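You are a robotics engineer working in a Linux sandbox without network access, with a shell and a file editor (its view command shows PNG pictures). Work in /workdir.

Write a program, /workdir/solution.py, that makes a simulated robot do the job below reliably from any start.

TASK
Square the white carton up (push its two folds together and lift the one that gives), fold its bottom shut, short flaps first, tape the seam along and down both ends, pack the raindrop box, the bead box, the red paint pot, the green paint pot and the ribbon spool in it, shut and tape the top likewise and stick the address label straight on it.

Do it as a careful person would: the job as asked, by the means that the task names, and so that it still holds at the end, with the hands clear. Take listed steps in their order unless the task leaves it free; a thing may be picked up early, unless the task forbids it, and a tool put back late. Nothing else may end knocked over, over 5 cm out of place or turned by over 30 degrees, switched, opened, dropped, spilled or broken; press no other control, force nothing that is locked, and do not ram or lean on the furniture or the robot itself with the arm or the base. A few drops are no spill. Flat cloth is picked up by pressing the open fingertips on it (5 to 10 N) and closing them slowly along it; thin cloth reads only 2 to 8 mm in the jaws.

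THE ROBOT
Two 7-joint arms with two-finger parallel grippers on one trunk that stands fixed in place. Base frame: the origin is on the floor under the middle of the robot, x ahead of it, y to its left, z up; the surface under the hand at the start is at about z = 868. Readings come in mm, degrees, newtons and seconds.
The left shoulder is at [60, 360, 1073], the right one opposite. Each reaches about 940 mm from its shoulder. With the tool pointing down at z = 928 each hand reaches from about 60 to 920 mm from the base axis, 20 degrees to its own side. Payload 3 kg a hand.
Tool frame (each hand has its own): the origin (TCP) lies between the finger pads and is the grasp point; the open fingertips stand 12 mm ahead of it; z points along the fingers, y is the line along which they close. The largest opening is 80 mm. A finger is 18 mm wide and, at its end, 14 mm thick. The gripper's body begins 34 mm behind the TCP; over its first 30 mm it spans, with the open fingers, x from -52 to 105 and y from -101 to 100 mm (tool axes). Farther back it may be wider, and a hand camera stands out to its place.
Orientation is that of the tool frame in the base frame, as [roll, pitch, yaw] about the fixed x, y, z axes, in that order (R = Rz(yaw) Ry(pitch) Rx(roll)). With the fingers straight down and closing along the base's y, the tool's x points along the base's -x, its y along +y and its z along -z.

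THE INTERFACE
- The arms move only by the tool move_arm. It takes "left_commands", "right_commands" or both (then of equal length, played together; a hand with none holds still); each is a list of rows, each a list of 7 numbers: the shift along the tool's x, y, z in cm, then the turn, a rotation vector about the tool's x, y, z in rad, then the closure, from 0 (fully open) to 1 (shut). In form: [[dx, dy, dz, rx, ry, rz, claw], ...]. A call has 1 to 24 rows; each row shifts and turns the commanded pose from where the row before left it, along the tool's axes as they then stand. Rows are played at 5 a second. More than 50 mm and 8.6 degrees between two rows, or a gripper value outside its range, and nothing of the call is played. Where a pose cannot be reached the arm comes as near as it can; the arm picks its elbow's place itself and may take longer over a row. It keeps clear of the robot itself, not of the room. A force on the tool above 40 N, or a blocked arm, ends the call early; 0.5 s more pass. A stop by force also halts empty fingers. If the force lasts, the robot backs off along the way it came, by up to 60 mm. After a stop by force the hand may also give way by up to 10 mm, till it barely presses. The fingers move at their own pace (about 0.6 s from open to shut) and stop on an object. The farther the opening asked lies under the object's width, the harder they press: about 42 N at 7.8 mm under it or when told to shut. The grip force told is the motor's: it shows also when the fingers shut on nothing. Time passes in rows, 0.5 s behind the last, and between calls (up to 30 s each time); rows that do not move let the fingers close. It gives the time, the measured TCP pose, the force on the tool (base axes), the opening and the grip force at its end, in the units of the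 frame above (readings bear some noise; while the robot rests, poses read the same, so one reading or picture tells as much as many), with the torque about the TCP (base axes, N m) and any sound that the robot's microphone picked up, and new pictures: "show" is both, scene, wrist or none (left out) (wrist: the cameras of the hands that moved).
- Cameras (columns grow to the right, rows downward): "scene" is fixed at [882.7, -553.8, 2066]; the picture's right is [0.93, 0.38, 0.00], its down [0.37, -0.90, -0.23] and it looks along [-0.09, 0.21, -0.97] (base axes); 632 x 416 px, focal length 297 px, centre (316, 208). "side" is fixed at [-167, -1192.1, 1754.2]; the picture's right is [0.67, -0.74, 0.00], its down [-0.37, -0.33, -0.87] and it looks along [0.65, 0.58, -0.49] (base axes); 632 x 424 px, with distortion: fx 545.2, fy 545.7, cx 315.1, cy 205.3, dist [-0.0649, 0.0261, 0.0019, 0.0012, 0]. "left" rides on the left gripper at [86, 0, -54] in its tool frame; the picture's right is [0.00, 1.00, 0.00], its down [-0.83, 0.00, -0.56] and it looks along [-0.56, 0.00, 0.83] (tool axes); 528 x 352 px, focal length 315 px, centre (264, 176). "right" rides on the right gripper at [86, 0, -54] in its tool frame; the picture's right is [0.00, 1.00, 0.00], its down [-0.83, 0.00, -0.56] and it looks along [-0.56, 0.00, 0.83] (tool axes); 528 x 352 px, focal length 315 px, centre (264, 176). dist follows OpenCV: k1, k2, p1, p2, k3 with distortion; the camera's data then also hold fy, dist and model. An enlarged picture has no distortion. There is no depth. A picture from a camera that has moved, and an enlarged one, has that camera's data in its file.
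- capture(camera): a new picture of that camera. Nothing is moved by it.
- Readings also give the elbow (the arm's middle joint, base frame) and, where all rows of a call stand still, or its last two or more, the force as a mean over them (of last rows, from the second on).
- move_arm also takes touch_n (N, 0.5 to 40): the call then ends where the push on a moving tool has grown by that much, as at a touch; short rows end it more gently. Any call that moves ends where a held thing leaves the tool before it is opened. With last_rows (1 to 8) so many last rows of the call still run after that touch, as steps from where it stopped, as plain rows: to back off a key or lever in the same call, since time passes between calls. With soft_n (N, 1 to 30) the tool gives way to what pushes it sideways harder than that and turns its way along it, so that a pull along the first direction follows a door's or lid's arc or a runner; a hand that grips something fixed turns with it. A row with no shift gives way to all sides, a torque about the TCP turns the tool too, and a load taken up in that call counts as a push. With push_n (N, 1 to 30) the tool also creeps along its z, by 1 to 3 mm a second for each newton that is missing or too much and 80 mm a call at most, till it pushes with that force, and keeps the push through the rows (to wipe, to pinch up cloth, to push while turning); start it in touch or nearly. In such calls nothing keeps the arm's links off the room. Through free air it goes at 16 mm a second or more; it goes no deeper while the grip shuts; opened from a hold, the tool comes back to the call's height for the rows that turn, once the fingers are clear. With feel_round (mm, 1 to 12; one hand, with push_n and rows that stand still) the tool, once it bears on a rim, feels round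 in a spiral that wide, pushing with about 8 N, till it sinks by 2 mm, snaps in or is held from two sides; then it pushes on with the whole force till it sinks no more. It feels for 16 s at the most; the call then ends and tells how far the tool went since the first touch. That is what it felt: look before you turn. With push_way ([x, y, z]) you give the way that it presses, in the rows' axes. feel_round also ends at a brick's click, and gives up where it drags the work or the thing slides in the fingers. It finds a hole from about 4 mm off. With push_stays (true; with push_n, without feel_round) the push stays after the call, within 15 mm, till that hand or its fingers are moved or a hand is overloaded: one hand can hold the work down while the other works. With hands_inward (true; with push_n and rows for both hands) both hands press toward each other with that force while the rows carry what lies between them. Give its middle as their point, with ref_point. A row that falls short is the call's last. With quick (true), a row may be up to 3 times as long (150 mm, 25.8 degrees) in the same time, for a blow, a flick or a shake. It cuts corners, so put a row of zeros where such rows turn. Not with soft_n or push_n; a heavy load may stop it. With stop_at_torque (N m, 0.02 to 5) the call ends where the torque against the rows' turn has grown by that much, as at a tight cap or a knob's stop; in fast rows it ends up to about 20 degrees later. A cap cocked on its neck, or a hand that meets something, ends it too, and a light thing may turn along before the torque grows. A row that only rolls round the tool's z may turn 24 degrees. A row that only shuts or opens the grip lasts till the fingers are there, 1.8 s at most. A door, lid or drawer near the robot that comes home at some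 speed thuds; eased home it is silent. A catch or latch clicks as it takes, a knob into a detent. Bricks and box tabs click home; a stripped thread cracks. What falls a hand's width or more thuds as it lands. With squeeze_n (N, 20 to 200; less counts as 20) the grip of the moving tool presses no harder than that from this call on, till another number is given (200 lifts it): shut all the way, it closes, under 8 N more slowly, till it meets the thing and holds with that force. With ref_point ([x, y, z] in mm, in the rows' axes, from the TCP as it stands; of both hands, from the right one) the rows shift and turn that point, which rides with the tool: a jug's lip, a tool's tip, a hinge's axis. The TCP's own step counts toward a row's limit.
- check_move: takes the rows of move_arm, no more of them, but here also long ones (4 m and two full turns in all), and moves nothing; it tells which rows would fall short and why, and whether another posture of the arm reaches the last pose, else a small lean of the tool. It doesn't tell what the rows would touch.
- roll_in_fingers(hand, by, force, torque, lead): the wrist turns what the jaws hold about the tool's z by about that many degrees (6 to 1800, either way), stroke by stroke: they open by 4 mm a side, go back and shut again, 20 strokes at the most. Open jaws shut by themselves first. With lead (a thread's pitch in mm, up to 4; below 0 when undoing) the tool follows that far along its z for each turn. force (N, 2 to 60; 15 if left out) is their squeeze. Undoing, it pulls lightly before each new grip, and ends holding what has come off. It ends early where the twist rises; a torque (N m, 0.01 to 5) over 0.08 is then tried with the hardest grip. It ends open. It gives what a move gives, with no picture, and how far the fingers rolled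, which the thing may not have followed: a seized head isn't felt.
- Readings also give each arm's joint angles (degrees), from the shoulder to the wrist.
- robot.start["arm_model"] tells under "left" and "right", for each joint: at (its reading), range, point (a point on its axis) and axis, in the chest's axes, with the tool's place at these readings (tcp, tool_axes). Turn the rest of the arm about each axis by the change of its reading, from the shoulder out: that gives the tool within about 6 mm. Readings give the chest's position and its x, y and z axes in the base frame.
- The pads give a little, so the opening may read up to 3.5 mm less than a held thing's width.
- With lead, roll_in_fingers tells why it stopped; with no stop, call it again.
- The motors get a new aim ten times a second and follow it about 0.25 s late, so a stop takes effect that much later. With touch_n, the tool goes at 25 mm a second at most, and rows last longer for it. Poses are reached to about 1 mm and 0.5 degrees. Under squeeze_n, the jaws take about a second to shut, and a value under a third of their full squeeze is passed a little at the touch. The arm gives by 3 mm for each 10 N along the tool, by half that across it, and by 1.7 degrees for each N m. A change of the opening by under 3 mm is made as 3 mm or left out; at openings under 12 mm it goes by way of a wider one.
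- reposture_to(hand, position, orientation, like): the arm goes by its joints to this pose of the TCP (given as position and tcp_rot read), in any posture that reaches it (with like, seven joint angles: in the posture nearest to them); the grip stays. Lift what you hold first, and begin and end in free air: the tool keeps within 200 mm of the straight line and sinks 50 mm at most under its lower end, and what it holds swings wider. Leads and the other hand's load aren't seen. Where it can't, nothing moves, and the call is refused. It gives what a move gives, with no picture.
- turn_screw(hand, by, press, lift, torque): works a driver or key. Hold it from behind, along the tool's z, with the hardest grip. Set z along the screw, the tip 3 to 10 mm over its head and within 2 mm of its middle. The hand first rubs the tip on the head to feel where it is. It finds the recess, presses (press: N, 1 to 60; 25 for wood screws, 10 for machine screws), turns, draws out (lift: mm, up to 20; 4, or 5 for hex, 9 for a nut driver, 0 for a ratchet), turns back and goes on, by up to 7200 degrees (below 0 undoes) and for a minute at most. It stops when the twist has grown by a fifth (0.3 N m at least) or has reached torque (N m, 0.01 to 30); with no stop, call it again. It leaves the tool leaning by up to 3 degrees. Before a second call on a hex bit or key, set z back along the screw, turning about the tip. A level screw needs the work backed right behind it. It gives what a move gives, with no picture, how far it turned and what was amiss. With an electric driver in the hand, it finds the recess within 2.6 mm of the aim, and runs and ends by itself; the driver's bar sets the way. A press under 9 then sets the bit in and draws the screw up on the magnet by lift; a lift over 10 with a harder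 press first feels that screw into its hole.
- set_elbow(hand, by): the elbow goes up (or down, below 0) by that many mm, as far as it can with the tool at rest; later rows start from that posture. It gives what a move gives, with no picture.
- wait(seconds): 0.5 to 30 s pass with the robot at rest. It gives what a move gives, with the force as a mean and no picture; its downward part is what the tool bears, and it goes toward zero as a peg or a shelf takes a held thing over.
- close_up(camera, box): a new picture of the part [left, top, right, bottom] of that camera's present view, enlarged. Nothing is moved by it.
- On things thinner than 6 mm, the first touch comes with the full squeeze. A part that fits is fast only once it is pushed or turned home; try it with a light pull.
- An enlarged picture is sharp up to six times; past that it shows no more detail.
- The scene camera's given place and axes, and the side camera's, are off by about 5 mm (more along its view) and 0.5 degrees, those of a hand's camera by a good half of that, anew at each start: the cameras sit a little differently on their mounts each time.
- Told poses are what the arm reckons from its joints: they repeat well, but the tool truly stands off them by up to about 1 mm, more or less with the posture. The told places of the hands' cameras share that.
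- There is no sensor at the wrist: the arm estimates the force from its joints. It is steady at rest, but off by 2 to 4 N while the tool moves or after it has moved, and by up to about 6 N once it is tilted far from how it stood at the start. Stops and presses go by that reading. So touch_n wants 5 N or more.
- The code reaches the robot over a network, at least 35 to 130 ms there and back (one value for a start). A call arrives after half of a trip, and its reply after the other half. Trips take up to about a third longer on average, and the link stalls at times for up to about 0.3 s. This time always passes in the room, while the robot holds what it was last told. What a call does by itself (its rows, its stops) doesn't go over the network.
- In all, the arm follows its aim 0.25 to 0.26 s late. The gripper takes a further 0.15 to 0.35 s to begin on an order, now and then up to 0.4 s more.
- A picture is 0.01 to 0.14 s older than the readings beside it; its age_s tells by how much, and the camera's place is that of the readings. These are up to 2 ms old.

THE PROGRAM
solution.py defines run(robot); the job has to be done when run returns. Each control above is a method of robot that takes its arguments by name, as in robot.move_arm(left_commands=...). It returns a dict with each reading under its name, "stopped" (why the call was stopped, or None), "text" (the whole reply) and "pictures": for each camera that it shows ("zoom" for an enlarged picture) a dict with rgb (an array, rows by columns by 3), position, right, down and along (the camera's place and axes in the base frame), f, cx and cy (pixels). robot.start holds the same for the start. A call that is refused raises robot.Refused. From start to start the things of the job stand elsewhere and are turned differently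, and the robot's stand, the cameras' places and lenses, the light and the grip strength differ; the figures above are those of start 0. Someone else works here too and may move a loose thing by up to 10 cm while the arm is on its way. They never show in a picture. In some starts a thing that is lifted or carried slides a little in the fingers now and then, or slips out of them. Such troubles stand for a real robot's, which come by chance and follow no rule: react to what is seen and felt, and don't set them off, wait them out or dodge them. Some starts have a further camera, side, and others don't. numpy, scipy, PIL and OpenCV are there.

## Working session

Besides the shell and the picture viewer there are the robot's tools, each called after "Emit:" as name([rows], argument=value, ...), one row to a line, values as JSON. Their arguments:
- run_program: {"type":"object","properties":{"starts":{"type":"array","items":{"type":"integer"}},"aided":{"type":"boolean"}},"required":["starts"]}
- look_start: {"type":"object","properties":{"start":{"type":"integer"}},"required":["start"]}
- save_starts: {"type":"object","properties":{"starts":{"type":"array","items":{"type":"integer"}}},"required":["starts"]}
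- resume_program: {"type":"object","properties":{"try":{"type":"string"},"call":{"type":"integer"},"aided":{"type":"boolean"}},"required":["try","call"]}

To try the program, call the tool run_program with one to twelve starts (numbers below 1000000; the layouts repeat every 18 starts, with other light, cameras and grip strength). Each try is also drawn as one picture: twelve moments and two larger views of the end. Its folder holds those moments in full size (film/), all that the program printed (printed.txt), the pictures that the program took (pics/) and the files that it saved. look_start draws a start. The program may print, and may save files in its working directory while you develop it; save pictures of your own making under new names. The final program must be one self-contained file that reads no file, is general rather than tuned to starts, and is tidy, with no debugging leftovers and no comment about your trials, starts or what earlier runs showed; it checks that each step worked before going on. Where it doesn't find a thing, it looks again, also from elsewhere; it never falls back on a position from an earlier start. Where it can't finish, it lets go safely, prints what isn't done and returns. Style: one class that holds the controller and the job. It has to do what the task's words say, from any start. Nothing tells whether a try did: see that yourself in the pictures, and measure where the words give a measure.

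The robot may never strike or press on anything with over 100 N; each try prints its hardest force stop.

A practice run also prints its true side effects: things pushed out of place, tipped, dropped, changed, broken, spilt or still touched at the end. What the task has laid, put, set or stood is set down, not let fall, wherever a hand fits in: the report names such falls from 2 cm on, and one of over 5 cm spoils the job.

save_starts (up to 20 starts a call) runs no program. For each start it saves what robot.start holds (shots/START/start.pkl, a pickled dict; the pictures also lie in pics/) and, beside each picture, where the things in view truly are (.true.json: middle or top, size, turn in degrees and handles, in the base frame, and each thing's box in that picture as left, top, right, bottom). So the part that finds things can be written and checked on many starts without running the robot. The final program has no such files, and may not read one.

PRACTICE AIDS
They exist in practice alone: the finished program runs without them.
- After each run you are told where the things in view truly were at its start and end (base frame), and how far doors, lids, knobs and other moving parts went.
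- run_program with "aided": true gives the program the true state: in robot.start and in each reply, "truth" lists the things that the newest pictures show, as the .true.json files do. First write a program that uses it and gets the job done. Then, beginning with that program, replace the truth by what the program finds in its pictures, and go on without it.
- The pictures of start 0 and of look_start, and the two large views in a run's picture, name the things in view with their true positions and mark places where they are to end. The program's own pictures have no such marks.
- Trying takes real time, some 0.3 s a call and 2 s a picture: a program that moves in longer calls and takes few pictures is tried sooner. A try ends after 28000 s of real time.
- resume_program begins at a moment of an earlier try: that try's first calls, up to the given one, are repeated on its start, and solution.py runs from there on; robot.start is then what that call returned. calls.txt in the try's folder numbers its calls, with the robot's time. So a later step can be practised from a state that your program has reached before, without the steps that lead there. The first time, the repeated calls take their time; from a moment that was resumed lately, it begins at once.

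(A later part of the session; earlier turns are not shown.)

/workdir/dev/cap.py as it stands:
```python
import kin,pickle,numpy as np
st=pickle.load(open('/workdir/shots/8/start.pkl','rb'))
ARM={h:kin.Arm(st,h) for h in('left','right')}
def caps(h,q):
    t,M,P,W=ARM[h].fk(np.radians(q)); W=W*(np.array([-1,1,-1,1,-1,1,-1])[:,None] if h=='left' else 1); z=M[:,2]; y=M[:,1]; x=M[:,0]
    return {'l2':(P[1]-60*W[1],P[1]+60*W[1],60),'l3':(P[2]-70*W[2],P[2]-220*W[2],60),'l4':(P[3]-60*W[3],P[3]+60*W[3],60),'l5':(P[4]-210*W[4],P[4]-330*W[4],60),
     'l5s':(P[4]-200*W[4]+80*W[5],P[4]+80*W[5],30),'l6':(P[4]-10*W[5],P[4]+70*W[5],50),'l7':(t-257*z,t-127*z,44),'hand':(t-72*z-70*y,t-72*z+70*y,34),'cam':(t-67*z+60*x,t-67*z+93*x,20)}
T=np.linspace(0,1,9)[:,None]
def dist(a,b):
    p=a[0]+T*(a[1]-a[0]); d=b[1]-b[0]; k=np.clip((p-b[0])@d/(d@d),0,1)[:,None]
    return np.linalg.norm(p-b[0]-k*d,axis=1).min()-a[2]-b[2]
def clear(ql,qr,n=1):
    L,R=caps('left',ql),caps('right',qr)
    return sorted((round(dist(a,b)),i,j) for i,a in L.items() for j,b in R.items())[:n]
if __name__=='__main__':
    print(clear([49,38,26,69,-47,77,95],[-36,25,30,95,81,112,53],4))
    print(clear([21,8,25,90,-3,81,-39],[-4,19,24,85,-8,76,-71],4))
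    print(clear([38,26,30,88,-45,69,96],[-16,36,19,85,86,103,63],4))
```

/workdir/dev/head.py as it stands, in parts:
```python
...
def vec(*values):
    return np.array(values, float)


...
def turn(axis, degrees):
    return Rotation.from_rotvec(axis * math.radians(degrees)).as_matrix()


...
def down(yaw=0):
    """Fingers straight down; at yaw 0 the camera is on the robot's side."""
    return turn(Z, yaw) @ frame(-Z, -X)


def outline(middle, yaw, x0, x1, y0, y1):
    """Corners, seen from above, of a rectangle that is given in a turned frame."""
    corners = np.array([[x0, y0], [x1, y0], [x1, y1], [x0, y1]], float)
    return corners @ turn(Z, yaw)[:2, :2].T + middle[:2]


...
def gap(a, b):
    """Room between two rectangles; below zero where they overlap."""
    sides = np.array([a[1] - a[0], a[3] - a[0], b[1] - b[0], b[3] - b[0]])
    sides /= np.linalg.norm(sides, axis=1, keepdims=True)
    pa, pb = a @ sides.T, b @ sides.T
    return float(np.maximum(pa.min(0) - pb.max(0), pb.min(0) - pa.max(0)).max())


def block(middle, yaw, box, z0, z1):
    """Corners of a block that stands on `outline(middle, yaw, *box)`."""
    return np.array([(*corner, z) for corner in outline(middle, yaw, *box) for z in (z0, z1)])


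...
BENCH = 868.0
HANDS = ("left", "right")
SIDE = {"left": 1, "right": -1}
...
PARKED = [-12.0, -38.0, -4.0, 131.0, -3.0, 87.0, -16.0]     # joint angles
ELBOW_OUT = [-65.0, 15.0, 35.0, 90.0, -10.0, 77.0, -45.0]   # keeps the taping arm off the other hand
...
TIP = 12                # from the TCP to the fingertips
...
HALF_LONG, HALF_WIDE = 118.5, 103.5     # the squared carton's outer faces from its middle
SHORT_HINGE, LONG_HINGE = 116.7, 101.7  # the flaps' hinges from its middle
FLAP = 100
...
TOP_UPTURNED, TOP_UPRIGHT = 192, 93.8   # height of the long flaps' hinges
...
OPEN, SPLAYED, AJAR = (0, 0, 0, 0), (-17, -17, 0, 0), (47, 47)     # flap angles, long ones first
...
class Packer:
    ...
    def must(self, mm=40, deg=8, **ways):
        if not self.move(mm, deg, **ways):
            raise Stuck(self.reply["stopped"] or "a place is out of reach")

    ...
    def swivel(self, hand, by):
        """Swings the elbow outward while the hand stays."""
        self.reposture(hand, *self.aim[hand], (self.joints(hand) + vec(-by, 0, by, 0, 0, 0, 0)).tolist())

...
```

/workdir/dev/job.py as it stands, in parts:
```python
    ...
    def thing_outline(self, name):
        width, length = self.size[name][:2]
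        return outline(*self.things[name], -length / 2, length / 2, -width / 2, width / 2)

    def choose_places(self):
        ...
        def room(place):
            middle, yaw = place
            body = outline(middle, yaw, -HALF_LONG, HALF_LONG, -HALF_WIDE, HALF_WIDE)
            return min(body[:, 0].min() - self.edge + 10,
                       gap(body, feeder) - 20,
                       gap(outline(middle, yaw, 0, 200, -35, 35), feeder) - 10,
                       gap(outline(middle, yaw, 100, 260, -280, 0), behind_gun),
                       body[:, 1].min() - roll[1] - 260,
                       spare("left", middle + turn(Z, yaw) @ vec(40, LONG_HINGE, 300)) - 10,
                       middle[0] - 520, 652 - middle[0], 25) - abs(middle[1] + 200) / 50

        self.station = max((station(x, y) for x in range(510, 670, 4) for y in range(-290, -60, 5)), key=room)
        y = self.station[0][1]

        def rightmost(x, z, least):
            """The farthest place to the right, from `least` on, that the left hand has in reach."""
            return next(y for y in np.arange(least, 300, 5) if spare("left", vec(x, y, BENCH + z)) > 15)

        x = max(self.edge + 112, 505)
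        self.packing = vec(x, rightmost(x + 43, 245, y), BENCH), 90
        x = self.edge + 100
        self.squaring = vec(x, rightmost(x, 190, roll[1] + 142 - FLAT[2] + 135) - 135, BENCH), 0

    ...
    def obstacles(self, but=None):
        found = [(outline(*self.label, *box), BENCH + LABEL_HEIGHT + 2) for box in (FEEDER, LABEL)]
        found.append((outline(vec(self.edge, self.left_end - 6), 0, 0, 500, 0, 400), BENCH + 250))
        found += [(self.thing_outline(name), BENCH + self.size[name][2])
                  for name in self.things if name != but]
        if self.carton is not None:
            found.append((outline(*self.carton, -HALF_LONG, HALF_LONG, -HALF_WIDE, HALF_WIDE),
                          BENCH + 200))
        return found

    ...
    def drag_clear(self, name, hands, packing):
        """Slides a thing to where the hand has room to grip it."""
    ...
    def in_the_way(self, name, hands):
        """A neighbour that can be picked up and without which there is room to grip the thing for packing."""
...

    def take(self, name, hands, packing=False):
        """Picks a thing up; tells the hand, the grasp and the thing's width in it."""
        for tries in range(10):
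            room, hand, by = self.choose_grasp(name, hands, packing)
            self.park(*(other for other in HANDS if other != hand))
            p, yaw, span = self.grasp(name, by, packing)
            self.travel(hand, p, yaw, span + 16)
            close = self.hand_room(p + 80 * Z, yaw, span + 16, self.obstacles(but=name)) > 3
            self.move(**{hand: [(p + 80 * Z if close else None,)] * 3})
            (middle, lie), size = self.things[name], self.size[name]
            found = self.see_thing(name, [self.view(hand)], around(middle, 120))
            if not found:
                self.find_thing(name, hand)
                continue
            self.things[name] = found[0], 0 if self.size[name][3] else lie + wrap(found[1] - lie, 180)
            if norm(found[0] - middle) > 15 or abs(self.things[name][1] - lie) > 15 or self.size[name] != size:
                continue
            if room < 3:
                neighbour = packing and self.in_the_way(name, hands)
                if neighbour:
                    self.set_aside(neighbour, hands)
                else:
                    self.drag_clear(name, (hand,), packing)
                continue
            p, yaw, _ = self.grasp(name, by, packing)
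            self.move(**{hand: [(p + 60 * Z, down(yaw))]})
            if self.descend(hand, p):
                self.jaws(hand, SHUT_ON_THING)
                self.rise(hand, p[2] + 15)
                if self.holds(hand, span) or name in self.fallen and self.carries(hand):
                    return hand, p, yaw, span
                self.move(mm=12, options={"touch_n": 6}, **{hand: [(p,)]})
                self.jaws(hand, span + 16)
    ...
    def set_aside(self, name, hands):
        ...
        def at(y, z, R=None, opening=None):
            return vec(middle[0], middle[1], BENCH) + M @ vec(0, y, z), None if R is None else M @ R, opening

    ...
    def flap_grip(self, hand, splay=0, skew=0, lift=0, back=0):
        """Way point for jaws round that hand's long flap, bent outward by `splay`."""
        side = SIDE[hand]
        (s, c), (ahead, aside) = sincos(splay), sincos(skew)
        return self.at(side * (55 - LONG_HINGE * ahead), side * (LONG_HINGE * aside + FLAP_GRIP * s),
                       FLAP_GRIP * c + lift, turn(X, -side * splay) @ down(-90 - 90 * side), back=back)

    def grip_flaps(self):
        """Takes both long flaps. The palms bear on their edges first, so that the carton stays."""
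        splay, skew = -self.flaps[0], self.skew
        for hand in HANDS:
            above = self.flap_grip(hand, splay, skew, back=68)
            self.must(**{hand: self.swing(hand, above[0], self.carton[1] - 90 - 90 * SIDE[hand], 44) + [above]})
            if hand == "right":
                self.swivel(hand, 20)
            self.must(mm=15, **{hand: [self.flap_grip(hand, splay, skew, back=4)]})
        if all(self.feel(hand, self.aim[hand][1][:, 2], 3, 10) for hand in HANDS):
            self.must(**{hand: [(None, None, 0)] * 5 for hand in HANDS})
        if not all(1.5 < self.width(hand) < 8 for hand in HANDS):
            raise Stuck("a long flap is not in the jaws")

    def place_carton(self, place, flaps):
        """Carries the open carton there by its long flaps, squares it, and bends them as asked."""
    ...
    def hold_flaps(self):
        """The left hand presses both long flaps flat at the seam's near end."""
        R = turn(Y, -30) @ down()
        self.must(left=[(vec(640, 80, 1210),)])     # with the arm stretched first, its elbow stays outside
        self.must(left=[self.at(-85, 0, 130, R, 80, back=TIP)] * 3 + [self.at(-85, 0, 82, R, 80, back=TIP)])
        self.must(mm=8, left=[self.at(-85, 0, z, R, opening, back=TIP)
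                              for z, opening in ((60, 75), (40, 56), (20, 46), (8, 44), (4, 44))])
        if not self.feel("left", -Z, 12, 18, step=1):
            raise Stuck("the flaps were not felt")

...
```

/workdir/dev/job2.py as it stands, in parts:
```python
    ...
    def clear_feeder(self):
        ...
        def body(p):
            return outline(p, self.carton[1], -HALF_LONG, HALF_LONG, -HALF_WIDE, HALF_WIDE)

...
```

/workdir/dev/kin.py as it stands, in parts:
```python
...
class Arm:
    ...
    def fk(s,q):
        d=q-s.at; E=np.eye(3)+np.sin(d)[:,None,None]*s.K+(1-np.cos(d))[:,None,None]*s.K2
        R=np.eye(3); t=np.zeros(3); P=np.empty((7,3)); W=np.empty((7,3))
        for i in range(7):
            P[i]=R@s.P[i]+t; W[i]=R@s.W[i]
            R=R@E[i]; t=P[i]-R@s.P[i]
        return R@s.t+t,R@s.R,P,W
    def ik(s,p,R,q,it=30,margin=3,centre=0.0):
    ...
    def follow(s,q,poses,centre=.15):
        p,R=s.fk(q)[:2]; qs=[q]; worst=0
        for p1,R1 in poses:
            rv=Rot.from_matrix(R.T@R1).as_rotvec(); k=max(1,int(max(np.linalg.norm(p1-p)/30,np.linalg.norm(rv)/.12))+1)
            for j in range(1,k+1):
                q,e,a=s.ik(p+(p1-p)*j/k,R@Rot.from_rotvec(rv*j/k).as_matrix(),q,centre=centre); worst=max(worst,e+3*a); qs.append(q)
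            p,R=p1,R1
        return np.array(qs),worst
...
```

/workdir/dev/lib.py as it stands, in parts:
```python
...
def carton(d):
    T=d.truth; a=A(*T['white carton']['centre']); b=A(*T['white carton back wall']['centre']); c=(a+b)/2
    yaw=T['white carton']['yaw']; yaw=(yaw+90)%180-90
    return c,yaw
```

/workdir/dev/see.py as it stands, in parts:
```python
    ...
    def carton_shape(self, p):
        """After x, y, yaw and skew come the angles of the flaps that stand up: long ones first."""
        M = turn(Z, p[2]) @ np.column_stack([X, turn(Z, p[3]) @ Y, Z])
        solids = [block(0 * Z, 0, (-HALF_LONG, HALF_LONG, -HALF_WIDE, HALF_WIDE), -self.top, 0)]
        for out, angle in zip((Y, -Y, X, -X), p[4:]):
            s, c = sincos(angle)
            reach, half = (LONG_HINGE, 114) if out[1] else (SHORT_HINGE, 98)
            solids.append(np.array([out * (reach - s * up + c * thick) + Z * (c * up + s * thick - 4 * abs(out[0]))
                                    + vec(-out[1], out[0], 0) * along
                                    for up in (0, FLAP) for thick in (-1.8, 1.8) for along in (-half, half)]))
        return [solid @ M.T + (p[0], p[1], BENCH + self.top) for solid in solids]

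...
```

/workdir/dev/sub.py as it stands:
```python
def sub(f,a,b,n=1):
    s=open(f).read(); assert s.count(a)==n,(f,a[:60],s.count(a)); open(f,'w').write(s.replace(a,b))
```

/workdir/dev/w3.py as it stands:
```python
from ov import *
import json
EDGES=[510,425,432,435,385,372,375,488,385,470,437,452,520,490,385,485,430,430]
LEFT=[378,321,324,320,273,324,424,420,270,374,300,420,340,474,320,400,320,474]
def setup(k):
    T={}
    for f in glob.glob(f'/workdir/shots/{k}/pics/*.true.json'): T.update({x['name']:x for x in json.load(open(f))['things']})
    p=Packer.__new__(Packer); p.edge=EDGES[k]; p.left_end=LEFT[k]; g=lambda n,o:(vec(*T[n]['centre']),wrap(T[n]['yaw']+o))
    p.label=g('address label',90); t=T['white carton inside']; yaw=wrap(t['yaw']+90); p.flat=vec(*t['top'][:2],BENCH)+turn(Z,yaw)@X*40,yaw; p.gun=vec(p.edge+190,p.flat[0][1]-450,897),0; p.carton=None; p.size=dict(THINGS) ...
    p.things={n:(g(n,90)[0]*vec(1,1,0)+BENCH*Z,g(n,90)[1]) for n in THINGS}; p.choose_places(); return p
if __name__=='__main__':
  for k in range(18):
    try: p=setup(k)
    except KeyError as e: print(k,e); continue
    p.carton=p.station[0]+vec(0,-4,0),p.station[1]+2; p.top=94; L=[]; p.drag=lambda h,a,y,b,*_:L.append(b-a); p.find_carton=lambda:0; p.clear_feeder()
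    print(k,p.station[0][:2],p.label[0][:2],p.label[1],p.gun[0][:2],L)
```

```bash
cd /workdir/dev; cat > g9.py <<'E'
from cap import *
from w3 import *
p=setup(1); AL,AR=ARM['left'],ARM['right']
PL=[(505,-200,90,0),(542,-165,90,0),(597,-100,90,0),(632,-55,90,0),(497,-269,92,1),(490,-200,90,1),(548,-232,90,1),(646,-118,90,1),(530,-265,12,0),(546,-185,14,1),(646,-115,6,0)]
home={h:vec(380,480*SIDE[h],1230) for h in HANDS}
def go(h,q,ws): return np.degrees(ARM[h].follow(np.radians(q),ws,centre=0)[0])
posts=[]
way=vec(560,-450,1230)
for like in (ELBOW_OUT,[-75,25,65,100,-20,85,-25],[-85,35,80,100,-30,85,-20]):
    q=np.degrees(AR.ik(way,down(),np.radians(like))[0]); posts.append(q); print(q.round(),AR.fk(np.radians(q))[2][3].round())
    print(' dev',[ (AR.fk(np.radians(vec(*PARKED)*(1-k)+q*k))[0]).round() for k in (.25,.5,.75)])
qL=np.degrees(AL.ik(home['left'],down(),np.radians(PARKED))[0])
for i,st in enumerate(PL):
    p.carton=vec(*st[:2],BENCH),st[2]; p.top=TOP_UPTURNED if st[3] else TOP_UPRIGHT; o=''
    w=p.flap_grip('left',back=68); ql=go('left',qL,[((w[0]+home['left'])/2,down(-45)),w[:2],p.flap_grip('left')[:2]])[-1]
    for q in posts:
        w=p.flap_grip('right',back=68); Q=go('right',q,[w[:2],p.flap_grip('right')[:2]])
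        c=min(clear(ql,x)[0] for x in Q); o+=f' | {c[0]}:{c[1]}/{c[2]} q{Q[-1].astype(int)}'
    print(tuple(map(int,st)),o.replace('  ',' '))
E
python3 g9.py; grep -h -E "grip_flaps|carry_by|swivel" ../runs/081_start{26,41}/log.txt | grep -v feel | cut -c1-215 | sed 's/  */ /g' | head -24
```

```text
[-61. -14.  45. 106.  10.  84. -18.] [ 101. -315. 1394.]
 dev [array([ 429., -461., 1241.]), array([ 473., -455., 1242.]), array([ 518., -451., 1235.])]
[-83. -23.  60. 105.  20.  87. -26.] [ 121. -265. 1380.]
 dev [array([ 423., -457., 1253.]), array([ 466., -449., 1256.]), array([ 514., -446., 1245.])]
[-118.   23.  120.  105.  -19.   87.    5.] [  84. -466. 1381.]
 dev [array([ 454., -461., 1170.]), array([ 506., -453., 1096.]), array([ 547., -437., 1098.])]
(505, -200, 90, 0)  | 5:l7/l5s q[-42  7 54 120 -6 55 -74] | 16:l7/l5s q[-59 13 73 119 -15 57 -68] | 35:l7/l6 q[-65 23 82 119 -27 60 -60]
(542, -165, 90, 0)  | 30:l7/l5s q[-38 19 56 110 -18 60 -64] | 38:l7/l6 q[-48 27 69 109 -28 63 -57] | 39:l7/l6 q[-49 28 70 109 -30 64 -56]
(597, -100, 90, 0)  | 43:l7/l6 q[-26 36 56 91 -31 69 -53] | -39:l7/l5s q[-120 -33 127  91  28  68 -88] | 48:l7/l6 q[-31 41 64 90 -38 72 -50]
(632, -55, 90, 0)  | 47:l7/l6 q[-16 46 54 75 -37 76 -51] | -26:l7/l5s q[-127 -42 133  76  30  74 -84] | -29:l7/l5s q[-126 -43 130  76  32  75 -85]
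(497, -269, 92, 1)  | -46:l7/l5s q[-45 -4 48 113  3 69 -90] | -56:l7/l5s q[-65 -7 66 113  7 69 -93] | 26:l7/l5s q[-85 28 101 112 -29 75 -66]
(490, -200, 90, 1)  | -18:l7/l5s q[-42 -5 52 114  4 69 -82] | -32:l7/l5s q[-62 -9 70 113  9 69 -86] | 34:l7/l6 q[-81 22 101 113 -22 72 -61]
(548, -232, 90, 1)  | -1:l7/l5s q[-45 10 56 102 -9 71 -76] | 19:l7/l5s q[-60 20 76 101 -20 74 -68] | 28:l7/l5s q[-62 25 81 101 -26 75 -65]
(646, -118, 90, 1)  | 36:l7/l6 q[-18 42 57 65 -34 88 -59] | -38:l7/l5s q[-133 -39 129  65  29  86 -88] | -38:l7/l5s q[-133 -39 129  65  29  86 -88]
(530, -265, 12, 0)  | 59:hand/hand q[-51 -23 48 142 20 56 -30] | 59:hand/hand q[-67 -34 61 140 34 61 -40] | 59:hand/hand q[-120  30 121 141 -29  59  8]
(546, -185, 14, 1)  | 59:hand/hand q[-49 -27 49 128 21 72 -24] | 59:hand/hand q[-64 -39 59 126 33 77 -33] | 59:hand/hand q[-115  27 130 128 -21  71  11]
(646, -115, 6, 0)  | 59:hand/hand q[-49 10 66 119 -11 56 16] | 59:hand/hand q[-88 -29 95 117 33 63 -14] | 59:hand/hand q[-105  -9 118 119  9  56  1]
249 attempt.grip_flaps L[ 393 -215 1191] F[0 1 1] w44 q[ 30 25 40 72 -16 88 -18] e[ 198 217 1332] | C[ 394 -266 1014] y-87 t90 lw87
251 attempt.grip_flaps L[ 392 -214 1128] F[1 2 1] w44 q[ 28 24 40 83 -15 78 -18] e[ 200 224 1335] | C[ 394 -266 1014] y-87 t90 lw87
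255 attempt.grip_flaps R[ 602 -324 1193] F[0 1 0] w44 q[ 82 -13 -71 104 -12 80 -79] e[ 131 -419 1386] | C[ 394 -266 1014] y-87 t90 lw87
257 attempt.grip_flaps R[ 601 -325 1129] F[1 0 1] w44 q[ 81 -12 -73 113 -12 70 -79] e[ 132 -416 1387] | C[ 394 -266 1014] y-87 t90 lw87
264 attempt.grip_flaps L[ 393 -215 1126] F[1 2 8] w3 q[ 27 23 40 83 -15 77 -18] e[ 199 226 1336] R[ 602 -324 1126] F[1 0 7] w3 q[ 84 -13 -75 113 -14 70 -78] e[ 134 -423 1385] | C[ 395 -266 1014] y-87 t90 lw86
269 attempt.carry_by_flaps L[ 530 -151 1136] F[1 4 0] w3 q[ 15 34 46 70 -24 85 -96] e[ 259 241 1302] R[ 511 -382 1137] F[ 2 -2 0] w3 q[ 51 -28 -45 128 -21 74 -8] e[ 42 -476 1378] | C[ 484 -171 1024] y-156 t
270 attempt.carry_by_flaps L[ 562 -155 1136] F[-1 4 0] w3 q[ 19 40 45 59 -27 89 -110] e[ 276 222 1275] R[ 497 -376 1137] F[ 2 -1 1] w3 q[ 47 -30 -41 130 -20 74 3] e[ 29 -474 1378] | C[ 512 -165 102
277 carry_by_flaps.train_creases L[ 530 -137 1130] F[0 4 2] w4 R[ 530 -395 1131] F[ 2 -3 1] w3 | C[ 487 -173 1020] y-168 t90 fb-22 bb-23 lw103
279 carry_by_flaps.train_creases L[ 562 -155 1137] F[-1 6 0] w3 R[ 497 -377 1137] F[ 0 -4 0] w3 | C[ 513 -165 1022] y-168 t90 lw88
280 attempt.carry_by_flaps L[ 562 -156 1130] F[-3 4 10] w3 q[ 17 39 46 62 -28 86 -110] e[ 277 228 1279] R[ 496 -377 1130] F[-4 -4 12] w3 q[ 47 -30 -42 132 -20 72 3] e[ 27 -478 1376] | C[ 514 -165 101
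283 attempt.carry_by_flaps L[ 559 -136 1127] F[ 0 7 11] w3 q[ -2 27 55 90 -16 58 -115] e[ 252 299 1330] R[ 501 -396 1127] F[-1 -5 12] w3 q[ 50 -30 -52 128 -7 73 -7] e[ 35 -492 1371] | C[ 515 -165 101
249 attempt.grip_flaps L[ 391 -142 1195] F[2 0 1] w44 q[ 24 8 35 91 -4 81 -31] e[ 144 270 1375] | C[ 390 -199 1014] y-92 t90 lw92
250 attempt.grip_flaps L[ 391 -142 1131] F[1 0 2] w44 q[ 24 8 34 100 -4 72 -31] e[ 146 270 1375] | C[ 390 -199 1014] y-92 t90 lw92
254 attempt.grip_flaps R[ 590 -255 1192] F[ 0 1 -1] w44 q[ 19 -4 -7 105 0 79 -76] e[ 120 -351 1394] | C[ 390 -199 1014] y-92 t90 lw92
256 attempt.grip_flaps R[ 590 -255 1129] F[1 0 0] w44 q[ 54 -4 -42 114 -3 69 -74] e[ 125 -363 1393] | C[ 390 -199 1014] y-92 t90 lw92
265 attempt.grip_flaps L[ 390 -142 1126] F[1 1 5] w3 q[ 24 8 34 101 -4 71 -31] e[ 146 270 1375] R[ 590 -255 1127] F[1 0 8] w3 q[ 54 -4 -41 114 -3 68 -74] e[ 125 -363 1393] | C[ 388 -199 1014] y-92 t90 lw92
271 attempt.carry_by_flaps L[ 540 -83 1139] F[0 0 1] w3 q[ 15 19 33 85 -10 77 -106] e[ 214 271 1347] R[ 523 -315 1136] F[ 0 -1 -1] w3 q[ 43 -20 -34 127 -12 70 -8] e[ 57 -427 1393] | C[ 489 -105 1027] 
272 attempt.carry_by_flaps L[ 578 -87 1138] F[1 1 1] w3 q[ 16 27 33 75 -14 81 -118] e[ 245 259 1322] R[ 516 -312 1136] F[ 1 -1 -2] w3 q[ 41 -21 -31 128 -11 70 2] e[ 51 -426 1393] | C[ 523 -99 1026] 
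277 carry_by_flaps.train_creases L[ 546 -69 1132] F[1 0 1] w4 R[ 549 -329 1129] F[-1 1 -1] w4 | C[ 501 -108 1020] y-166 t90 lw103 bb-21 fb-23
280 carry_by_flaps.train_creases L[ 578 -86 1138] F[0 2 1] w3 R[ 516 -312 1136] F[ 0 -3 -1] w3 | C[ 525 -99 1021] y-167 t90 lw88
281 attempt.carry_by_flaps L[ 577 -87 1132] F[ 1 0 13] w3 q[ 13 27 36 77 -16 80 -117] e[ 248 264 1323] R[ 516 -312 1131] F[-3 -3 16] w3 q[ 42 -21 -32 128 -11 69 2] e[ 53 -427 1393] | C[ 525 -99 101
284 attempt.carry_by_flaps L[ 574 -67 1128] F[ 2 6 10] w3 q[ 0 15 41 98 0 55 -127] e[ 203 305 1361] R[ 521 -332 1127] F[ 2 -4 13] w3 q[ 44 -20 -42 127 3 70 -9] e[ 60 -439 1390] | C[ 525 -99 101
643 attempt.grip_flaps L[ 566 -84 1093] F[1 0 1] w44 q[ 41 22 0 84 0 73 -125] e[ 207 230 1334] | C[515 -97 915] y14 t90 lw88 bb90 lb90 fb90 rb90
645 attempt.grip_flaps L[ 566 -84 1030] F[0 1 2] w44 q[ 41 24 0 91 0 65 -124] e[ 214 225 1327] | C[515 -97 915] y14 t90 lw88 bb90 lb90 fb90 rb90
```

```bash
cd /workdir/dev; ./G 081_start41 pack shut2 | grep -A34 "795 drag.rise" | cut -c1-150; ./G 081_start41 pack shut2 | grep -E "PACKED|SEE carton"; grep -E "^(79[0-9]) " ../runs/081_start41/log.txt | cut -c1-250; grep -n " 79[2-5]" ../runs/081_start41/calls.txt | cut -c1-200
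```

```text
795 drag.rise L[451 -43 1023] F[1 0 0] w8 
797 travel.rise L[451 -43 1112] F[1 0 1] w8 
798 take.travel L[419 10 1112] F[1 0 1] w56 
800 put_in.take L[419 11 984] F[1 -1 1] w56 
SEE red paint pot 1 [-2.2 3.3 -0. ] (array([444.8, -34.7]), 0.0)
802 travel.rise L[418 11 1112] F[1 1 2] w56 
803 take.travel L[444 -36 1112] F[2 0 1] w56 
805 put_in.take L[444 -35 1112] F[2 0 1] w56 
SEE red paint pot 1 [-0.6 1.5 -0. ] (array([446.4, -36.5]), 0.0)
808 drag.travel L[445 -37 1112] F[1 1 1] w7 
809 drag.descend L[447 -41 1006] F[-7 0 36] w7 | C[403 -198 915] y88 t90 lw88 bb90 lb90 fb90 rb90 rt3
812 drag.descend L[446 -35 931] F[1 0 3] w7 | C[402 -207 915] y90 t90 lw88 bb90 lb90 fb90 rb90
820 drag.feel L[447 -35 925] F[-2 3 13] w8 | C[402 -207 916] y90 t90 lw88 bb90 lb90 fb90 rb90
822 drag_clear.drag L[420 11 925] F[3 -2 10] w7 | C[402 -207 915] y90 t90 lw88 bb90 lb90 fb90 rb90
824 drag.rise L[418 11 1024] F[1 0 0] w7 
826 travel.rise L[418 11 1113] F[1 0 0] w7 
827 take.travel L[418 10 1113] F[2 0 0] w56 
829 put_in.take L[419 11 985] F[2 0 2] w56 
SEE red paint pot 1 [-1.5 1.5 -0. ] (array([419.5, 9.5]), 0.0)
830 put_in.take L[419 10 965] F[1 1 1] w56 
833 take.descend L[419 11 904] F[0 0 2] w56 
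835 take.jaws L[419 11 904] F[0 0 2] w39 
836 take.rise L[419 11 919] F[1 0 0] w39 
838 travel.rise L[419 9 1112] F[1 0 0] w39 
843 lowered.travel L[492 -173 1110] F[1 1 2] w39 
851 put_in.lowered L[494 -170 924] F[0 0 2] w39 
852 set_down.descend L[494 -170 924] F[0 0 2] w39 
857 set_down.feel L[494 -171 912] F[0 2 9] w39 
859 set_down.jaws L[494 -171 912] F[1 0 3] w51 
861 pack.rise L[493 -172 1110] F[1 -1 1] w51 
862 lies_inside.lies_inside L[493 -172 1110] F[1 -1 1] w51 
PACKED red paint pot [29. 11.7 30. ] -175.0 0
868 take.travel L[494 -2 1112] F[0 -1 1] w56 
870 take.travel L[494 55 1113] F[1 -1 1] w56 
872 put_in.take L[494 57 985] F[2 0 2] w56 
PACKED raindrop box [1.3 -61.3 23. ] 88.0 0
PACKED bead box [0.1 69.8 25. ] 178.0 0
PACKED red paint pot [29. 11.7 30. ] -175.0 0
PACKED green paint pot [-19.1 12.1 29. ] 25.0 11
PACKED ribbon spool [0.7 -41.3 52. ] 174.0 0
792 drag.travel L[ 448  -38 1110] F[0 0 0] w8 | C[ 403 -198  915] y88 t90 lw88 bb90 lb90 fb90 rb90
794 drag.descend L[ 452  -43 1011] F[0 0 7] w8 STOP stopped in row 5 (left hand): the force on the tool passed its limit at 42 N (th | C[ 403 -198  915] y88 t90 lw88 bb90 lb90 fb90 rb90
795 drag.rise L[ 451  -43 1023] F[1 0 0] w8 | C[ 403 -198  915] y88 t90 lw88 bb90 lb90 fb90 rb90
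797 travel.rise L[ 451  -43 1112] F[1 0 1] w8 | C[ 403 -198  915] y88 t90 lw88 bb90 lb90 fb90 rb90
798 take.travel L[ 419   10 1112] F[1 0 1] w56 | C[ 403 -198  915] y88 t90 lw88 bb90 lb90 fb90 rb90
488:488 794.0 s move_arm
489:489 795.2 s move_arm
```

```bash
cd /workdir/dev; python3 - <<'E'
from sub import sub
sub('job.py','''            if hand == "right":
                self.swivel(hand, 20)
''','')
sub('job.py','''        x = max(self.edge + 112, 505)
        self.packing = vec(x, rightmost(x + 43, 245, y), BENCH), 90
''','''        x = max(self.edge + 112, 505)       # close to the robot, a full quarter turn would bring the arms together
        self.packing = vec(x, rightmost(x + 43, 245, y), BENCH), min(90 + (x - 600) / 8, 90)
''')
sub('job.py','''        """The left hand presses both long flaps flat at the seam's near end."""
        R = turn(Y, -30) @ down()
''','''        """The left hand presses both long flaps flat at the seam's near end, leaning off the other arm's way."""
        R = turn(Z, -28) @ turn(Y, -30) @ down()
''')
sub('job.py','''[self.at(-85, 0, 130, R, 80, back=TIP)] * 3 + [self.at(-85, 0, 82, R, 80, back=TIP)])
        self.must(mm=8, left=[self.at(-85, 0, z, R, opening, back=TIP)
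                              for z, opening in ((60, 75), (40, 56), (20, 46), (8, 44), (4, 44))])''','''[self.at(-80, 0, 130, R, 80, back=TIP)] * 3 + [self.at(-80, 0, 82, R, 80, back=TIP)])
        self.must(mm=8, left=[self.at(-80, 0, z, R, opening, back=TIP)
                              for z, opening in ((60, 80), (40, 62), (20, 51), (8, 49), (4, 49))])''')
sub('job.py','''            body = outline(middle, yaw, -HALF_LONG, HALF_LONG, -HALF_WIDE, HALF_WIDE)
            return min(body[:, 0]''','''            body = outline(middle, yaw, *BODY)
            return min(body[:, 0]''')
sub('job.py','''            found.append((outline(*self.carton, -HALF_LONG, HALF_LONG, -HALF_WIDE, HALF_WIDE),
                          BENCH + 200))''','''            found.append((outline(*self.carton, *BODY), BENCH + 200))''')
sub('job2.py','''outline(p, self.carton[1], -HALF_LONG, HALF_LONG, -HALF_WIDE, HALF_WIDE)''','''outline(p, self.carton[1], *BODY)''')
sub('see.py','''block(0 * Z, 0, (-HALF_LONG, HALF_LONG, -HALF_WIDE, HALF_WIDE), -self.top, 0)''','''block(0 * Z, 0, BODY, -self.top, 0)''')
sub('head.py','''SHORT_HINGE, LONG_HINGE = 116.7''','''BODY = (-HALF_LONG, HALF_LONG, -HALF_WIDE, HALF_WIDE)
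SHORT_HINGE, LONG_HINGE = 116.7''')
sub('job.py','''            if room < 3:
                neighbour = packing and self.in_the_way(name, hands)
                if neighbour:
                    self.set_aside(neighbour, hands)
                else:
                    self.drag_clear(name, (hand,), packing)
                continue
''','''            if room < 3:
                self.make_room(name, hand, hands, packing)
                continue
''')
sub('job.py','''    def take(self, name, hands, packing=False):''','''    def make_room(self, name, hand, hands, packing):
        """For a thing that the hand does not fit round: moves the carton, a neighbour or the thing itself."""
        place = self.carton
        if place is not None and gap(self.thing_outline(name), outline(*place, *BODY)) < 40:
            self.place_carton((place[0] - 55 * Y, place[1]), OPEN)
            self.set_aside(name, hands)
            self.place_carton(place, OPEN)
        elif neighbour := packing and self.in_the_way(name, hands):
            self.set_aside(neighbour, hands)
        else:
            self.drag_clear(name, (hand,), packing)

    def take(self, name, hands, packing=False):''')
E
python3 --version; python3 b.py Dev label
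```

```text
Python 3.13.15
```

Emit:
run_program(starts=[41,26,34,40], aided=true)

```text
start 41: the program ran to its end; ended at 1392 s after 868 calls; force stops 0; side effects: none; picture: runs/082_start41/film.png
truly, at the start (base frame, mm): raindrop box middle [563.0, -57.0, 884.0], turned 42.0 degrees; white carton inside top [518.0, -240.0, 971.0], turned -89.0 degrees; bead box middle [551.0, 173.0, 885.0], turned 36.0 degrees; red paint pot middle [422.0, -64.0, 890.0], turned -17.0 degrees; green paint pot middle [499.0, 43.0, 890.0], turned 160.0 degrees; ribbon spool middle [631.0, 45.0, 881.0], turned 176.0 degrees; address label middle [730.0, 11.0, 943.0], turned -106.0 degrees; white carton back top flap middle [659.0, -436.0, 881.0], turned to 0.0 degrees (shut 90.0, open 0.0); white carton back wall middle [562.0, -438.0, 881.0], turned to 178.0 degrees (shut 90.0, open 0.0); white carton left top flap middle [649.0, -221.0, 877.0], turned to 0.0 degrees (shut 90.0, open 0.0); white carton front top flap middle [654.0, -236.0, 870.0], turned to 0.0 degrees (shut 90.0, open 0.0); white carton left wall middle [557.0, -223.0, 877.0], turned to 2.0 degrees (shut 90.0, open 0.0); white carton right wall middle [563.0, -454.0, 873.0], turned to 2.0 degrees (shut 90.0, open 0.0); white carton back bottom flap middle [466.0, -441.0, 881.0], turned to 0.0 degrees (shut 90.0, open 0.0); white carton left bottom flap middle [465.0, -226.0, 877.0], turned to 0.0 degrees (shut 90.0, open 0.0); white carton front bottom flap middle [461.0, -241.0, 870.0], turned to 0.0 degrees (shut 90.0, open 0.0)
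truly, at the end (base frame, mm): white carton middle [515.0, -102.0, 915.0], turned 15.0 degrees; raindrop box middle [553.0, -258.0, 891.0], turned 16.0 degrees; white carton inside top [541.0, -200.0, 876.0], turned 15.0 degrees; bead box middle [522.0, -127.0, 893.0], turned 104.0 degrees; red paint pot middle [565.0, -177.0, 898.0], turned 64.0 degrees; green paint pot middle [511.0, -192.0, 898.0], turned -48.0 degrees; ribbon spool middle [553.0, -239.0, 920.0], turned 101.0 degrees; address label middle [530.0, -152.0, 963.0], turned -75.0 degrees; open cardboard box middle [667.0, 528.0, 988.0], turned -87.0 degrees; white carton left top flap middle [478.0, -218.0, 957.0], turned to 89.9 degrees (shut 90.0, open 0.0); white carton back top flap middle [555.0, -250.0, 961.0], turned to 89.7 degrees (shut 90.0, open 0.0); white carton left wall middle [429.0, -231.0, 915.0], turned to 89.8 degrees (shut 90.0, open 0.0); white carton back wall middle [568.0, -299.0, 915.0], turned to 90.2 degrees (shut 90.0, open 0.0); red tape gun middle [572.0, -632.0, 897.0], turned 15.0 degrees
truly, parts that move: white carton back top flap turns from 90 (shut) to 0 (open) degrees: 0 at the start, -17.4 to 90.2 on the way, 89.7 at the end; white carton back wall turns from 90 (shut) to 0 (open) degrees: 178 at the start, 76 to 178 on the way, 90.2 at the end; white carton left top flap turns from 90 (shut) to 0 (open) degrees: 0 at the start, -0.2 to 103.2 on the way, 89.9 at the end; white carton front top flap turns from 90 (shut) to 0 (open) degrees: 0 at the start, -16.8 to 90.2 on the way, 90.1 at the end; white carton left wall turns from 90 (shut) to 0 (open) degrees: 2 at the start, 2 to 104 on the way, 89.8 at the end; white carton right wall turns from 90 (shut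) to 0 (open) degrees: 2 at the start, 2 to 104 on the way, 89.8 at the end; white carton back bottom flap turns from 90 (shut) to 0 (open) degrees: 0 at the start, -22.8 to 90.2 on the way, 90 at the end; white carton left bottom flap turns from 90 (shut) to 0 (open) degrees: 0 at the start, 0 to 106 on the way, 89.8 at the end

start 26: the program ran to its end; ended at 1377 s after 866 calls; force stops 0; side effects: none; picture: runs/082_start26/film.png
truly, at the start (base frame, mm): white carton middle [560.0, -280.0, 870.0], turned -90.0 degrees; raindrop box middle [450.0, 10.0, 884.0], turned -150.0 degrees; white carton inside top [520.0, -280.0, 971.0], turned -90.0 degrees; bead box middle [606.0, -15.0, 885.0], turned -148.0 degrees; red paint pot middle [426.0, 121.0, 890.0], turned 10.0 degrees; green paint pot middle [607.0, 82.0, 890.0], turned 20.0 degrees; ribbon spool middle [508.0, 117.0, 881.0], turned 32.0 degrees; address label middle [708.0, -50.0, 943.0], turned -90.0 degrees; white carton left bottom flap middle [468.0, -265.0, 877.0], turned to 0.0 degrees (shut 90.0, open 0.0); white carton front bottom flap middle [464.0, -280.0, 870.0], turned to 0.0 degrees (shut 90.0, open 0.0); white carton back bottom flap middle [464.0, -480.0, 881.0], turned to 0.0 degrees (shut 90.0, open 0.0); white carton right bottom flap middle [468.0, -495.0, 873.0], turned to -0.0 degrees (shut 90.0, open 0.0); white carton left wall middle [560.0, -265.0, 877.0], turned to 2.0 degrees (shut 90.0, open 0.0); white carton back wall middle [560.0, -480.0, 881.0], turned to 178.0 degrees (shut 90.0, open 0.0); white carton right wall middle [560.0, -495.0, 873.0], turned to 2.0 degrees (shut 90.0, open 0.0); label feeder middle [731.0, -50.0, 905.0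], turned -90.0 degrees
truly, at the end (base frame, mm): white carton middle [510.0, -166.0, 915.0], turned 13.0 degrees; raindrop box middle [547.0, -323.0, 891.0], turned 14.0 degrees; white carton inside top [534.0, -265.0, 876.0], turned 13.0 degrees; bead box middle [516.0, -196.0, 893.0], turned -77.0 degrees; red paint pot middle [555.0, -252.0, 898.0], turned 69.0 degrees; green paint pot middle [507.0, -264.0, 898.0], turned 167.0 degrees; ribbon spool middle [543.0, -304.0, 920.0], turned -44.0 degrees; address label middle [515.0, -220.0, 963.0], turned -77.0 degrees; white carton left top flap middle [470.0, -281.0, 957.0], turned to 89.9 degrees (shut 90.0, open 0.0); white carton back top flap middle [546.0, -315.0, 961.0], turned to 89.7 degrees (shut 90.0, open 0.0); white carton left wall middle [420.0, -293.0, 915.0], turned to 89.9 degrees (shut 90.0, open 0.0); white carton back wall middle [558.0, -364.0, 915.0], turned to 90.1 degrees (shut 90.0, open 0.0); open cardboard box middle [667.0, 478.0, 988.0], turned -87.0 degrees; white carton front top flap middle [522.0, -216.0, 961.0], turned to 90.1 degrees (shut 90.0, open 0.0); white carton left bottom flap middle [470.0, -281.0, 873.0], turned to 89.8 degrees (shut 90.0, open 0.0); white carton right top flap middle [598.0, -250.0, 957.0], turned to 89.9 degrees (shut 90.0, open 0.0)
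truly, parts that move: white carton left bottom flap turns from 90 (shut) to 0 (open) degrees: 0 at the start, -0.1 to 107.8 on the way, 89.8 at the end; white carton front bottom flap turns from 90 (shut) to 0 (open) degrees: 0 at the start, -21.8 to 90.2 on the way, 90 at the end; white carton back bottom flap turns from 90 (shut) to 0 (open) degrees: 0 at the start, -23.2 to 90.2 on the way, 90 at the end; white carton right bottom flap turns from 90 (shut) to 0 (open) degrees: -0 at the start, -1.5 to 106.1 on the way, 89.8 at the end; white carton left wall turns from 90 (shut) to 0 (open) degrees: 2 at the start, 2 to 102.9 on the way, 89.9 at the end; white carton back wall turns from 90 (shut) to 0 (open) degrees: 178 at the start, 77.1 to 178 on the way, 90.1 at the end; white carton right wall turns from 90 (shut) to 0 (open) degrees: 2 at the start, 2 to 102.9 on the way, 89.9 at the end; white carton back top flap turns from 90 (shut) to 0 (open) degrees: 0 at the start, -17.2 to 90.2 on the way, 89.7 at the end

start 34: the program ran to its end; ended at 1503 s after 951 calls; force stops 1, the hardest at 40 N; side effects: none; picture: runs/082_start34/film.png
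truly, at the start (base frame, mm): white carton middle [659.0, -290.0, 870.0], turned -108.0 degrees; raindrop box middle [674.0, 168.0, 884.0], turned -52.0 degrees; white carton inside top [622.0, -278.0, 971.0], turned -108.0 degrees; bead box middle [566.0, 32.0, 885.0], turned 126.0 degrees; red paint pot middle [486.0, -194.0, 890.0], turned -109.0 degrees; green paint pot middle [567.0, -48.0, 890.0], turned -76.0 degrees; ribbon spool middle [653.0, -52.0, 881.0], turned -156.0 degrees; address label middle [805.0, -77.0, 943.0], turned -84.0 degrees; white carton left bottom flap middle [576.0, -247.0, 877.0], turned to 0.0 degrees (shut 90.0, open 0.0); white carton front bottom flap middle [568.0, -261.0, 870.0], turned to 0.0 degrees (shut 90.0, open 0.0); white carton back bottom flap middle [506.0, -451.0, 881.0], turned to 0.0 degrees (shut 90.0, open 0.0); white carton right bottom flap middle [505.0, -466.0, 873.0], turned to -0.0 degrees (shut 90.0, open 0.0); white carton left wall middle [664.0, -276.0, 877.0], turned to 2.0 degrees (shut 90.0, open 0.0); white carton back wall middle [598.0, -480.0, 881.0], turned to 178.0 degrees (shut 90.0, open 0.0); white carton right wall middle [593.0, -495.0, 873.0], turned to 2.0 degrees (shut 90.0, open 0.0); white carton left top flap middle [752.0, -304.0, 877.0], turned to 0.0 degrees (shut 90.0, open 0.0)
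truly, at the end (base frame, mm): white carton middle [502.0, -174.0, 915.0], turned 16.0 degrees; raindrop box middle [553.0, -328.0, 891.0], turned -164.0 degrees; white carton inside top [531.0, -272.0, 876.0], turned 16.0 degrees; bead box middle [516.0, -199.0, 893.0], turned -74.0 degrees; red paint pot middle [557.0, -252.0, 898.0], turned -16.0 degrees; green paint pot middle [508.0, -266.0, 898.0], turned 136.0 degrees; ribbon spool middle [546.0, -307.0, 920.0], turned 109.0 degrees; address label middle [517.0, -224.0, 963.0], turned -73.0 degrees; white carton left top flap middle [468.0, -290.0, 957.0], turned to 89.8 degrees (shut 90.0, open 0.0); white carton back top flap middle [546.0, -321.0, 961.0], turned to 89.7 degrees (shut 90.0, open 0.0); white carton left wall middle [419.0, -304.0, 915.0], turned to 89.5 degrees (shut 90.0, open 0.0); white carton back wall middle [560.0, -370.0, 915.0], turned to 90.5 degrees (shut 90.0, open 0.0); white carton front top flap middle [516.0, -223.0, 961.0], turned to 90.0 degrees (shut 90.0, open 0.0); white carton left bottom flap middle [468.0, -290.0, 873.0], turned to 89.8 degrees (shut 90.0, open 0.0); white carton right top flap middle [595.0, -254.0, 957.0], turned to 89.8 degrees (shut 90.0, open 0.0); white carton back bottom flap middle [546.0, -321.0, 870.0], turned to 90.0 degrees (shut 90.0, open 0.0)
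truly, parts that move: white carton left bottom flap turns from 90 (shut) to 0 (open) degrees: 0 at the start, -0.5 to 107 on the way, 89.8 at the end; white carton front bottom flap turns from 90 (shut) to 0 (open) degrees: 0 at the start, -22.9 to 90.2 on the way, 90 at the end; white carton back bottom flap turns from 90 (shut) to 0 (open) degrees: 0 at the start, -23.3 to 90.2 on the way, 90 at the end; white carton right bottom flap turns from 90 (shut) to 0 (open) degrees: -0 at the start, -0.7 to 105.7 on the way, 89.8 at the end; white carton left wall turns from 90 (shut) to 0 (open) degrees: 2 at the start, 2 to 103.8 on the way, 89.5 at the end; white carton back wall turns from 90 (shut) to 0 (open) degrees: 178 at the start, 76.2 to 178 on the way, 90.5 at the end; white carton right wall turns from 90 (shut) to 0 (open) degrees: 2 at the start, 2 to 103.8 on the way, 89.5 at the end; white carton left top flap turns from 90 (shut) to 0 (open) degrees: 0 at the start, 0 to 103.2 on the way, 89.8 at the end

start 40: the program ran to its end; ended at 1443 s after 918 calls; force stops 0; side effects: none; picture: runs/082_start40/film.png
truly, at the start (base frame, mm): white carton middle [543.0, -219.0, 870.0], turned -70.0 degrees; raindrop box middle [488.0, 1.0, 884.0], turned 112.0 degrees; white carton inside top [506.0, -233.0, 971.0], turned -70.0 degrees; bead box middle [730.0, 78.0, 885.0], turned -44.0 degrees; red paint pot middle [597.0, -11.0, 890.0], turned 131.0 degrees; green paint pot middle [773.0, -174.0, 890.0], turned -84.0 degrees; ribbon spool middle [619.0, 100.0, 881.0], turned -98.0 degrees; address label middle [754.0, -50.0, 943.0], turned -90.0 degrees; white carton back bottom flap middle [523.0, -440.0, 881.0],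 turned to 0.0 degrees (shut 90.0, open 0.0); white carton right bottom flap middle [532.0, -453.0, 873.0], turned to -0.0 degrees (shut 90.0, open 0.0); white carton back wall middle [613.0, -407.0, 881.0], turned to 178.0 degrees (shut 90.0, open 0.0); white carton left bottom flap middle [452.0, -237.0, 877.0], turned to 0.0 degrees (shut 90.0, open 0.0); white carton front bottom flap middle [453.0, -253.0, 870.0], turned to 0.0 degrees (shut 90.0, open 0.0); white carton left wall middle [538.0, -205.0, 877.0], turned to 2.0 degrees (shut 90.0, open 0.0); label feeder middle [777.0, -50.0, 905.0], turned -90.0 degrees; white carton back top flap middle [704.0, -373.0, 881.0], turned to 0.0 degrees (shut 90.0, open 0.0)
truly, at the end (base frame, mm): white carton middle [481.0, -169.0, 915.0], turned 20.0 degrees; raindrop box middle [534.0, -314.0, 891.0], turned -160.0 degrees; white carton inside top [515.0, -265.0, 876.0], turned 20.0 degrees; bead box middle [490.0, -197.0, 893.0], turned 110.0 degrees; red paint pot middle [537.0, -248.0, 898.0], turned -35.0 degrees; green paint pot middle [487.0, -264.0, 898.0], turned 139.0 degrees; ribbon spool middle [529.0, -301.0, 920.0], turned -168.0 degrees; address label middle [494.0, -222.0, 963.0], turned -70.0 degrees; white carton left top flap middle [453.0, -287.0, 957.0], turned to 89.8 degrees (shut 90.0, open 0.0); white carton back top flap middle [533.0, -313.0, 961.0], turned to 89.7 degrees (shut 90.0, open 0.0); white carton left wall middle [405.0, -304.0, 915.0], turned to 89.9 degrees (shut 90.0, open 0.0); white carton back wall middle [550.0, -361.0, 915.0], turned to 90.1 degrees (shut 90.0, open 0.0); white carton front top flap middle [498.0, -217.0, 961.0], turned to 90.1 degrees (shut 90.0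, open 0.0); white carton left bottom flap middle [453.0, -287.0, 873.0], turned to 89.8 degrees (shut 90.0, open 0.0); white carton right top flap middle [578.0, -243.0, 957.0], turned to 89.8 degrees (shut 90.0, open 0.0); open cardboard box middle [717.0, 478.0, 988.0], turned -87.0 degrees
truly, parts that move: white carton back bottom flap turns from 90 (shut) to 0 (open) degrees: 0 at the start, -24.4 to 90.2 on the way, 90 at the end; white carton right bottom flap turns from 90 (shut) to 0 (open) degrees: -0 at the start, -0.8 to 106.3 on the way, 89.8 at the end; white carton back wall turns from 90 (shut) to 0 (open) degrees: 178 at the start, 75.8 to 178 on the way, 90.1 at the end; white carton left bottom flap turns from 90 (shut) to 0 (open) degrees: 0 at the start, 0 to 107.1 on the way, 89.8 at the end; white carton front bottom flap turns from 90 (shut) to 0 (open) degrees: 0 at the start, -23.1 to 90.2 on the way, 90 at the end; white carton left wall turns from 90 (shut) to 0 (open) degrees: 2 at the start, 2 to 104.2 on the way, 89.9 at the end; white carton back top flap turns from 90 (shut) to 0 (open) degrees: 0 at the start, -17.3 to 90.2 on the way, 89.7 at the end; white carton left top flap turns from 90 (shut) to 0 (open) degrees: 0 at the start, 0 to 103.2 on the way, 89.8 at the end
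```

```bash
cd /workdir/dev; ./T 4 | cut -c1-190
```

```text
## 082_start26
erect SEE red paint pot 1 [-9.3 4.8 -0. ] (([416.7, 125.8]), 0.0)
shut SEE carton 2 [1.6 -6.1 0. ] (([497.2, -267.6]), 92.0)
shut SEE carton 2 [-8.2 -4.7 -0.4] (([535.4, -272.4]), 13.6)
label label -0.6 0 [963.0, 963.0] [-6.5 51.7 1.2]
## 082_start34
erect 240 square_up.squeeze L[524 -156 880] F[0 1 0] w40 R[524 -563 892] F[1 0 0] w80 STOP stopped in row 1 (left hand): the force on the tool passed its li
erect NOTE setback stopped in row 1 (left hand): the force on the tool passed its limit at 40 N (the readings are from after the stop); the commanded pose i
aside SEE bead box 1 [2.6 2.7 3. ] (([467.6, 62.7]), 3.0)
shut2 SEE carton 2 [1. 6.2 0.5] (([536.7, -168. ]), 82.5)
label label 0.7 0 [963.0, 963.0] [-2.1 47.3 1.2]
## 082_start40
pack SEE raindrop box 1 [-7.1 -0.7 0.6] (([507.9, 86.3]), 0.6)
label label 0.7 0 [963.0, 963.0] [-5.4 47.4 1.2]
## 082_start41
erect SEE red paint pot 1 [-7.8 6.5 -0. ] (([414.2, -57.5]), 0.0)
pack NOTE moved bead box [-21. 39. 0.] to [530. 212. 885.] tilt 0 hands [91 788]
pack 735 take.descend L[538 162 915] F[1 -1 4] w76 STOP stopped in row 5 (left hand): the force on the tool changed by as much as was as 
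label label -0.1 0 [963.0, 963.0] [3.6 49.6 1.2]
```

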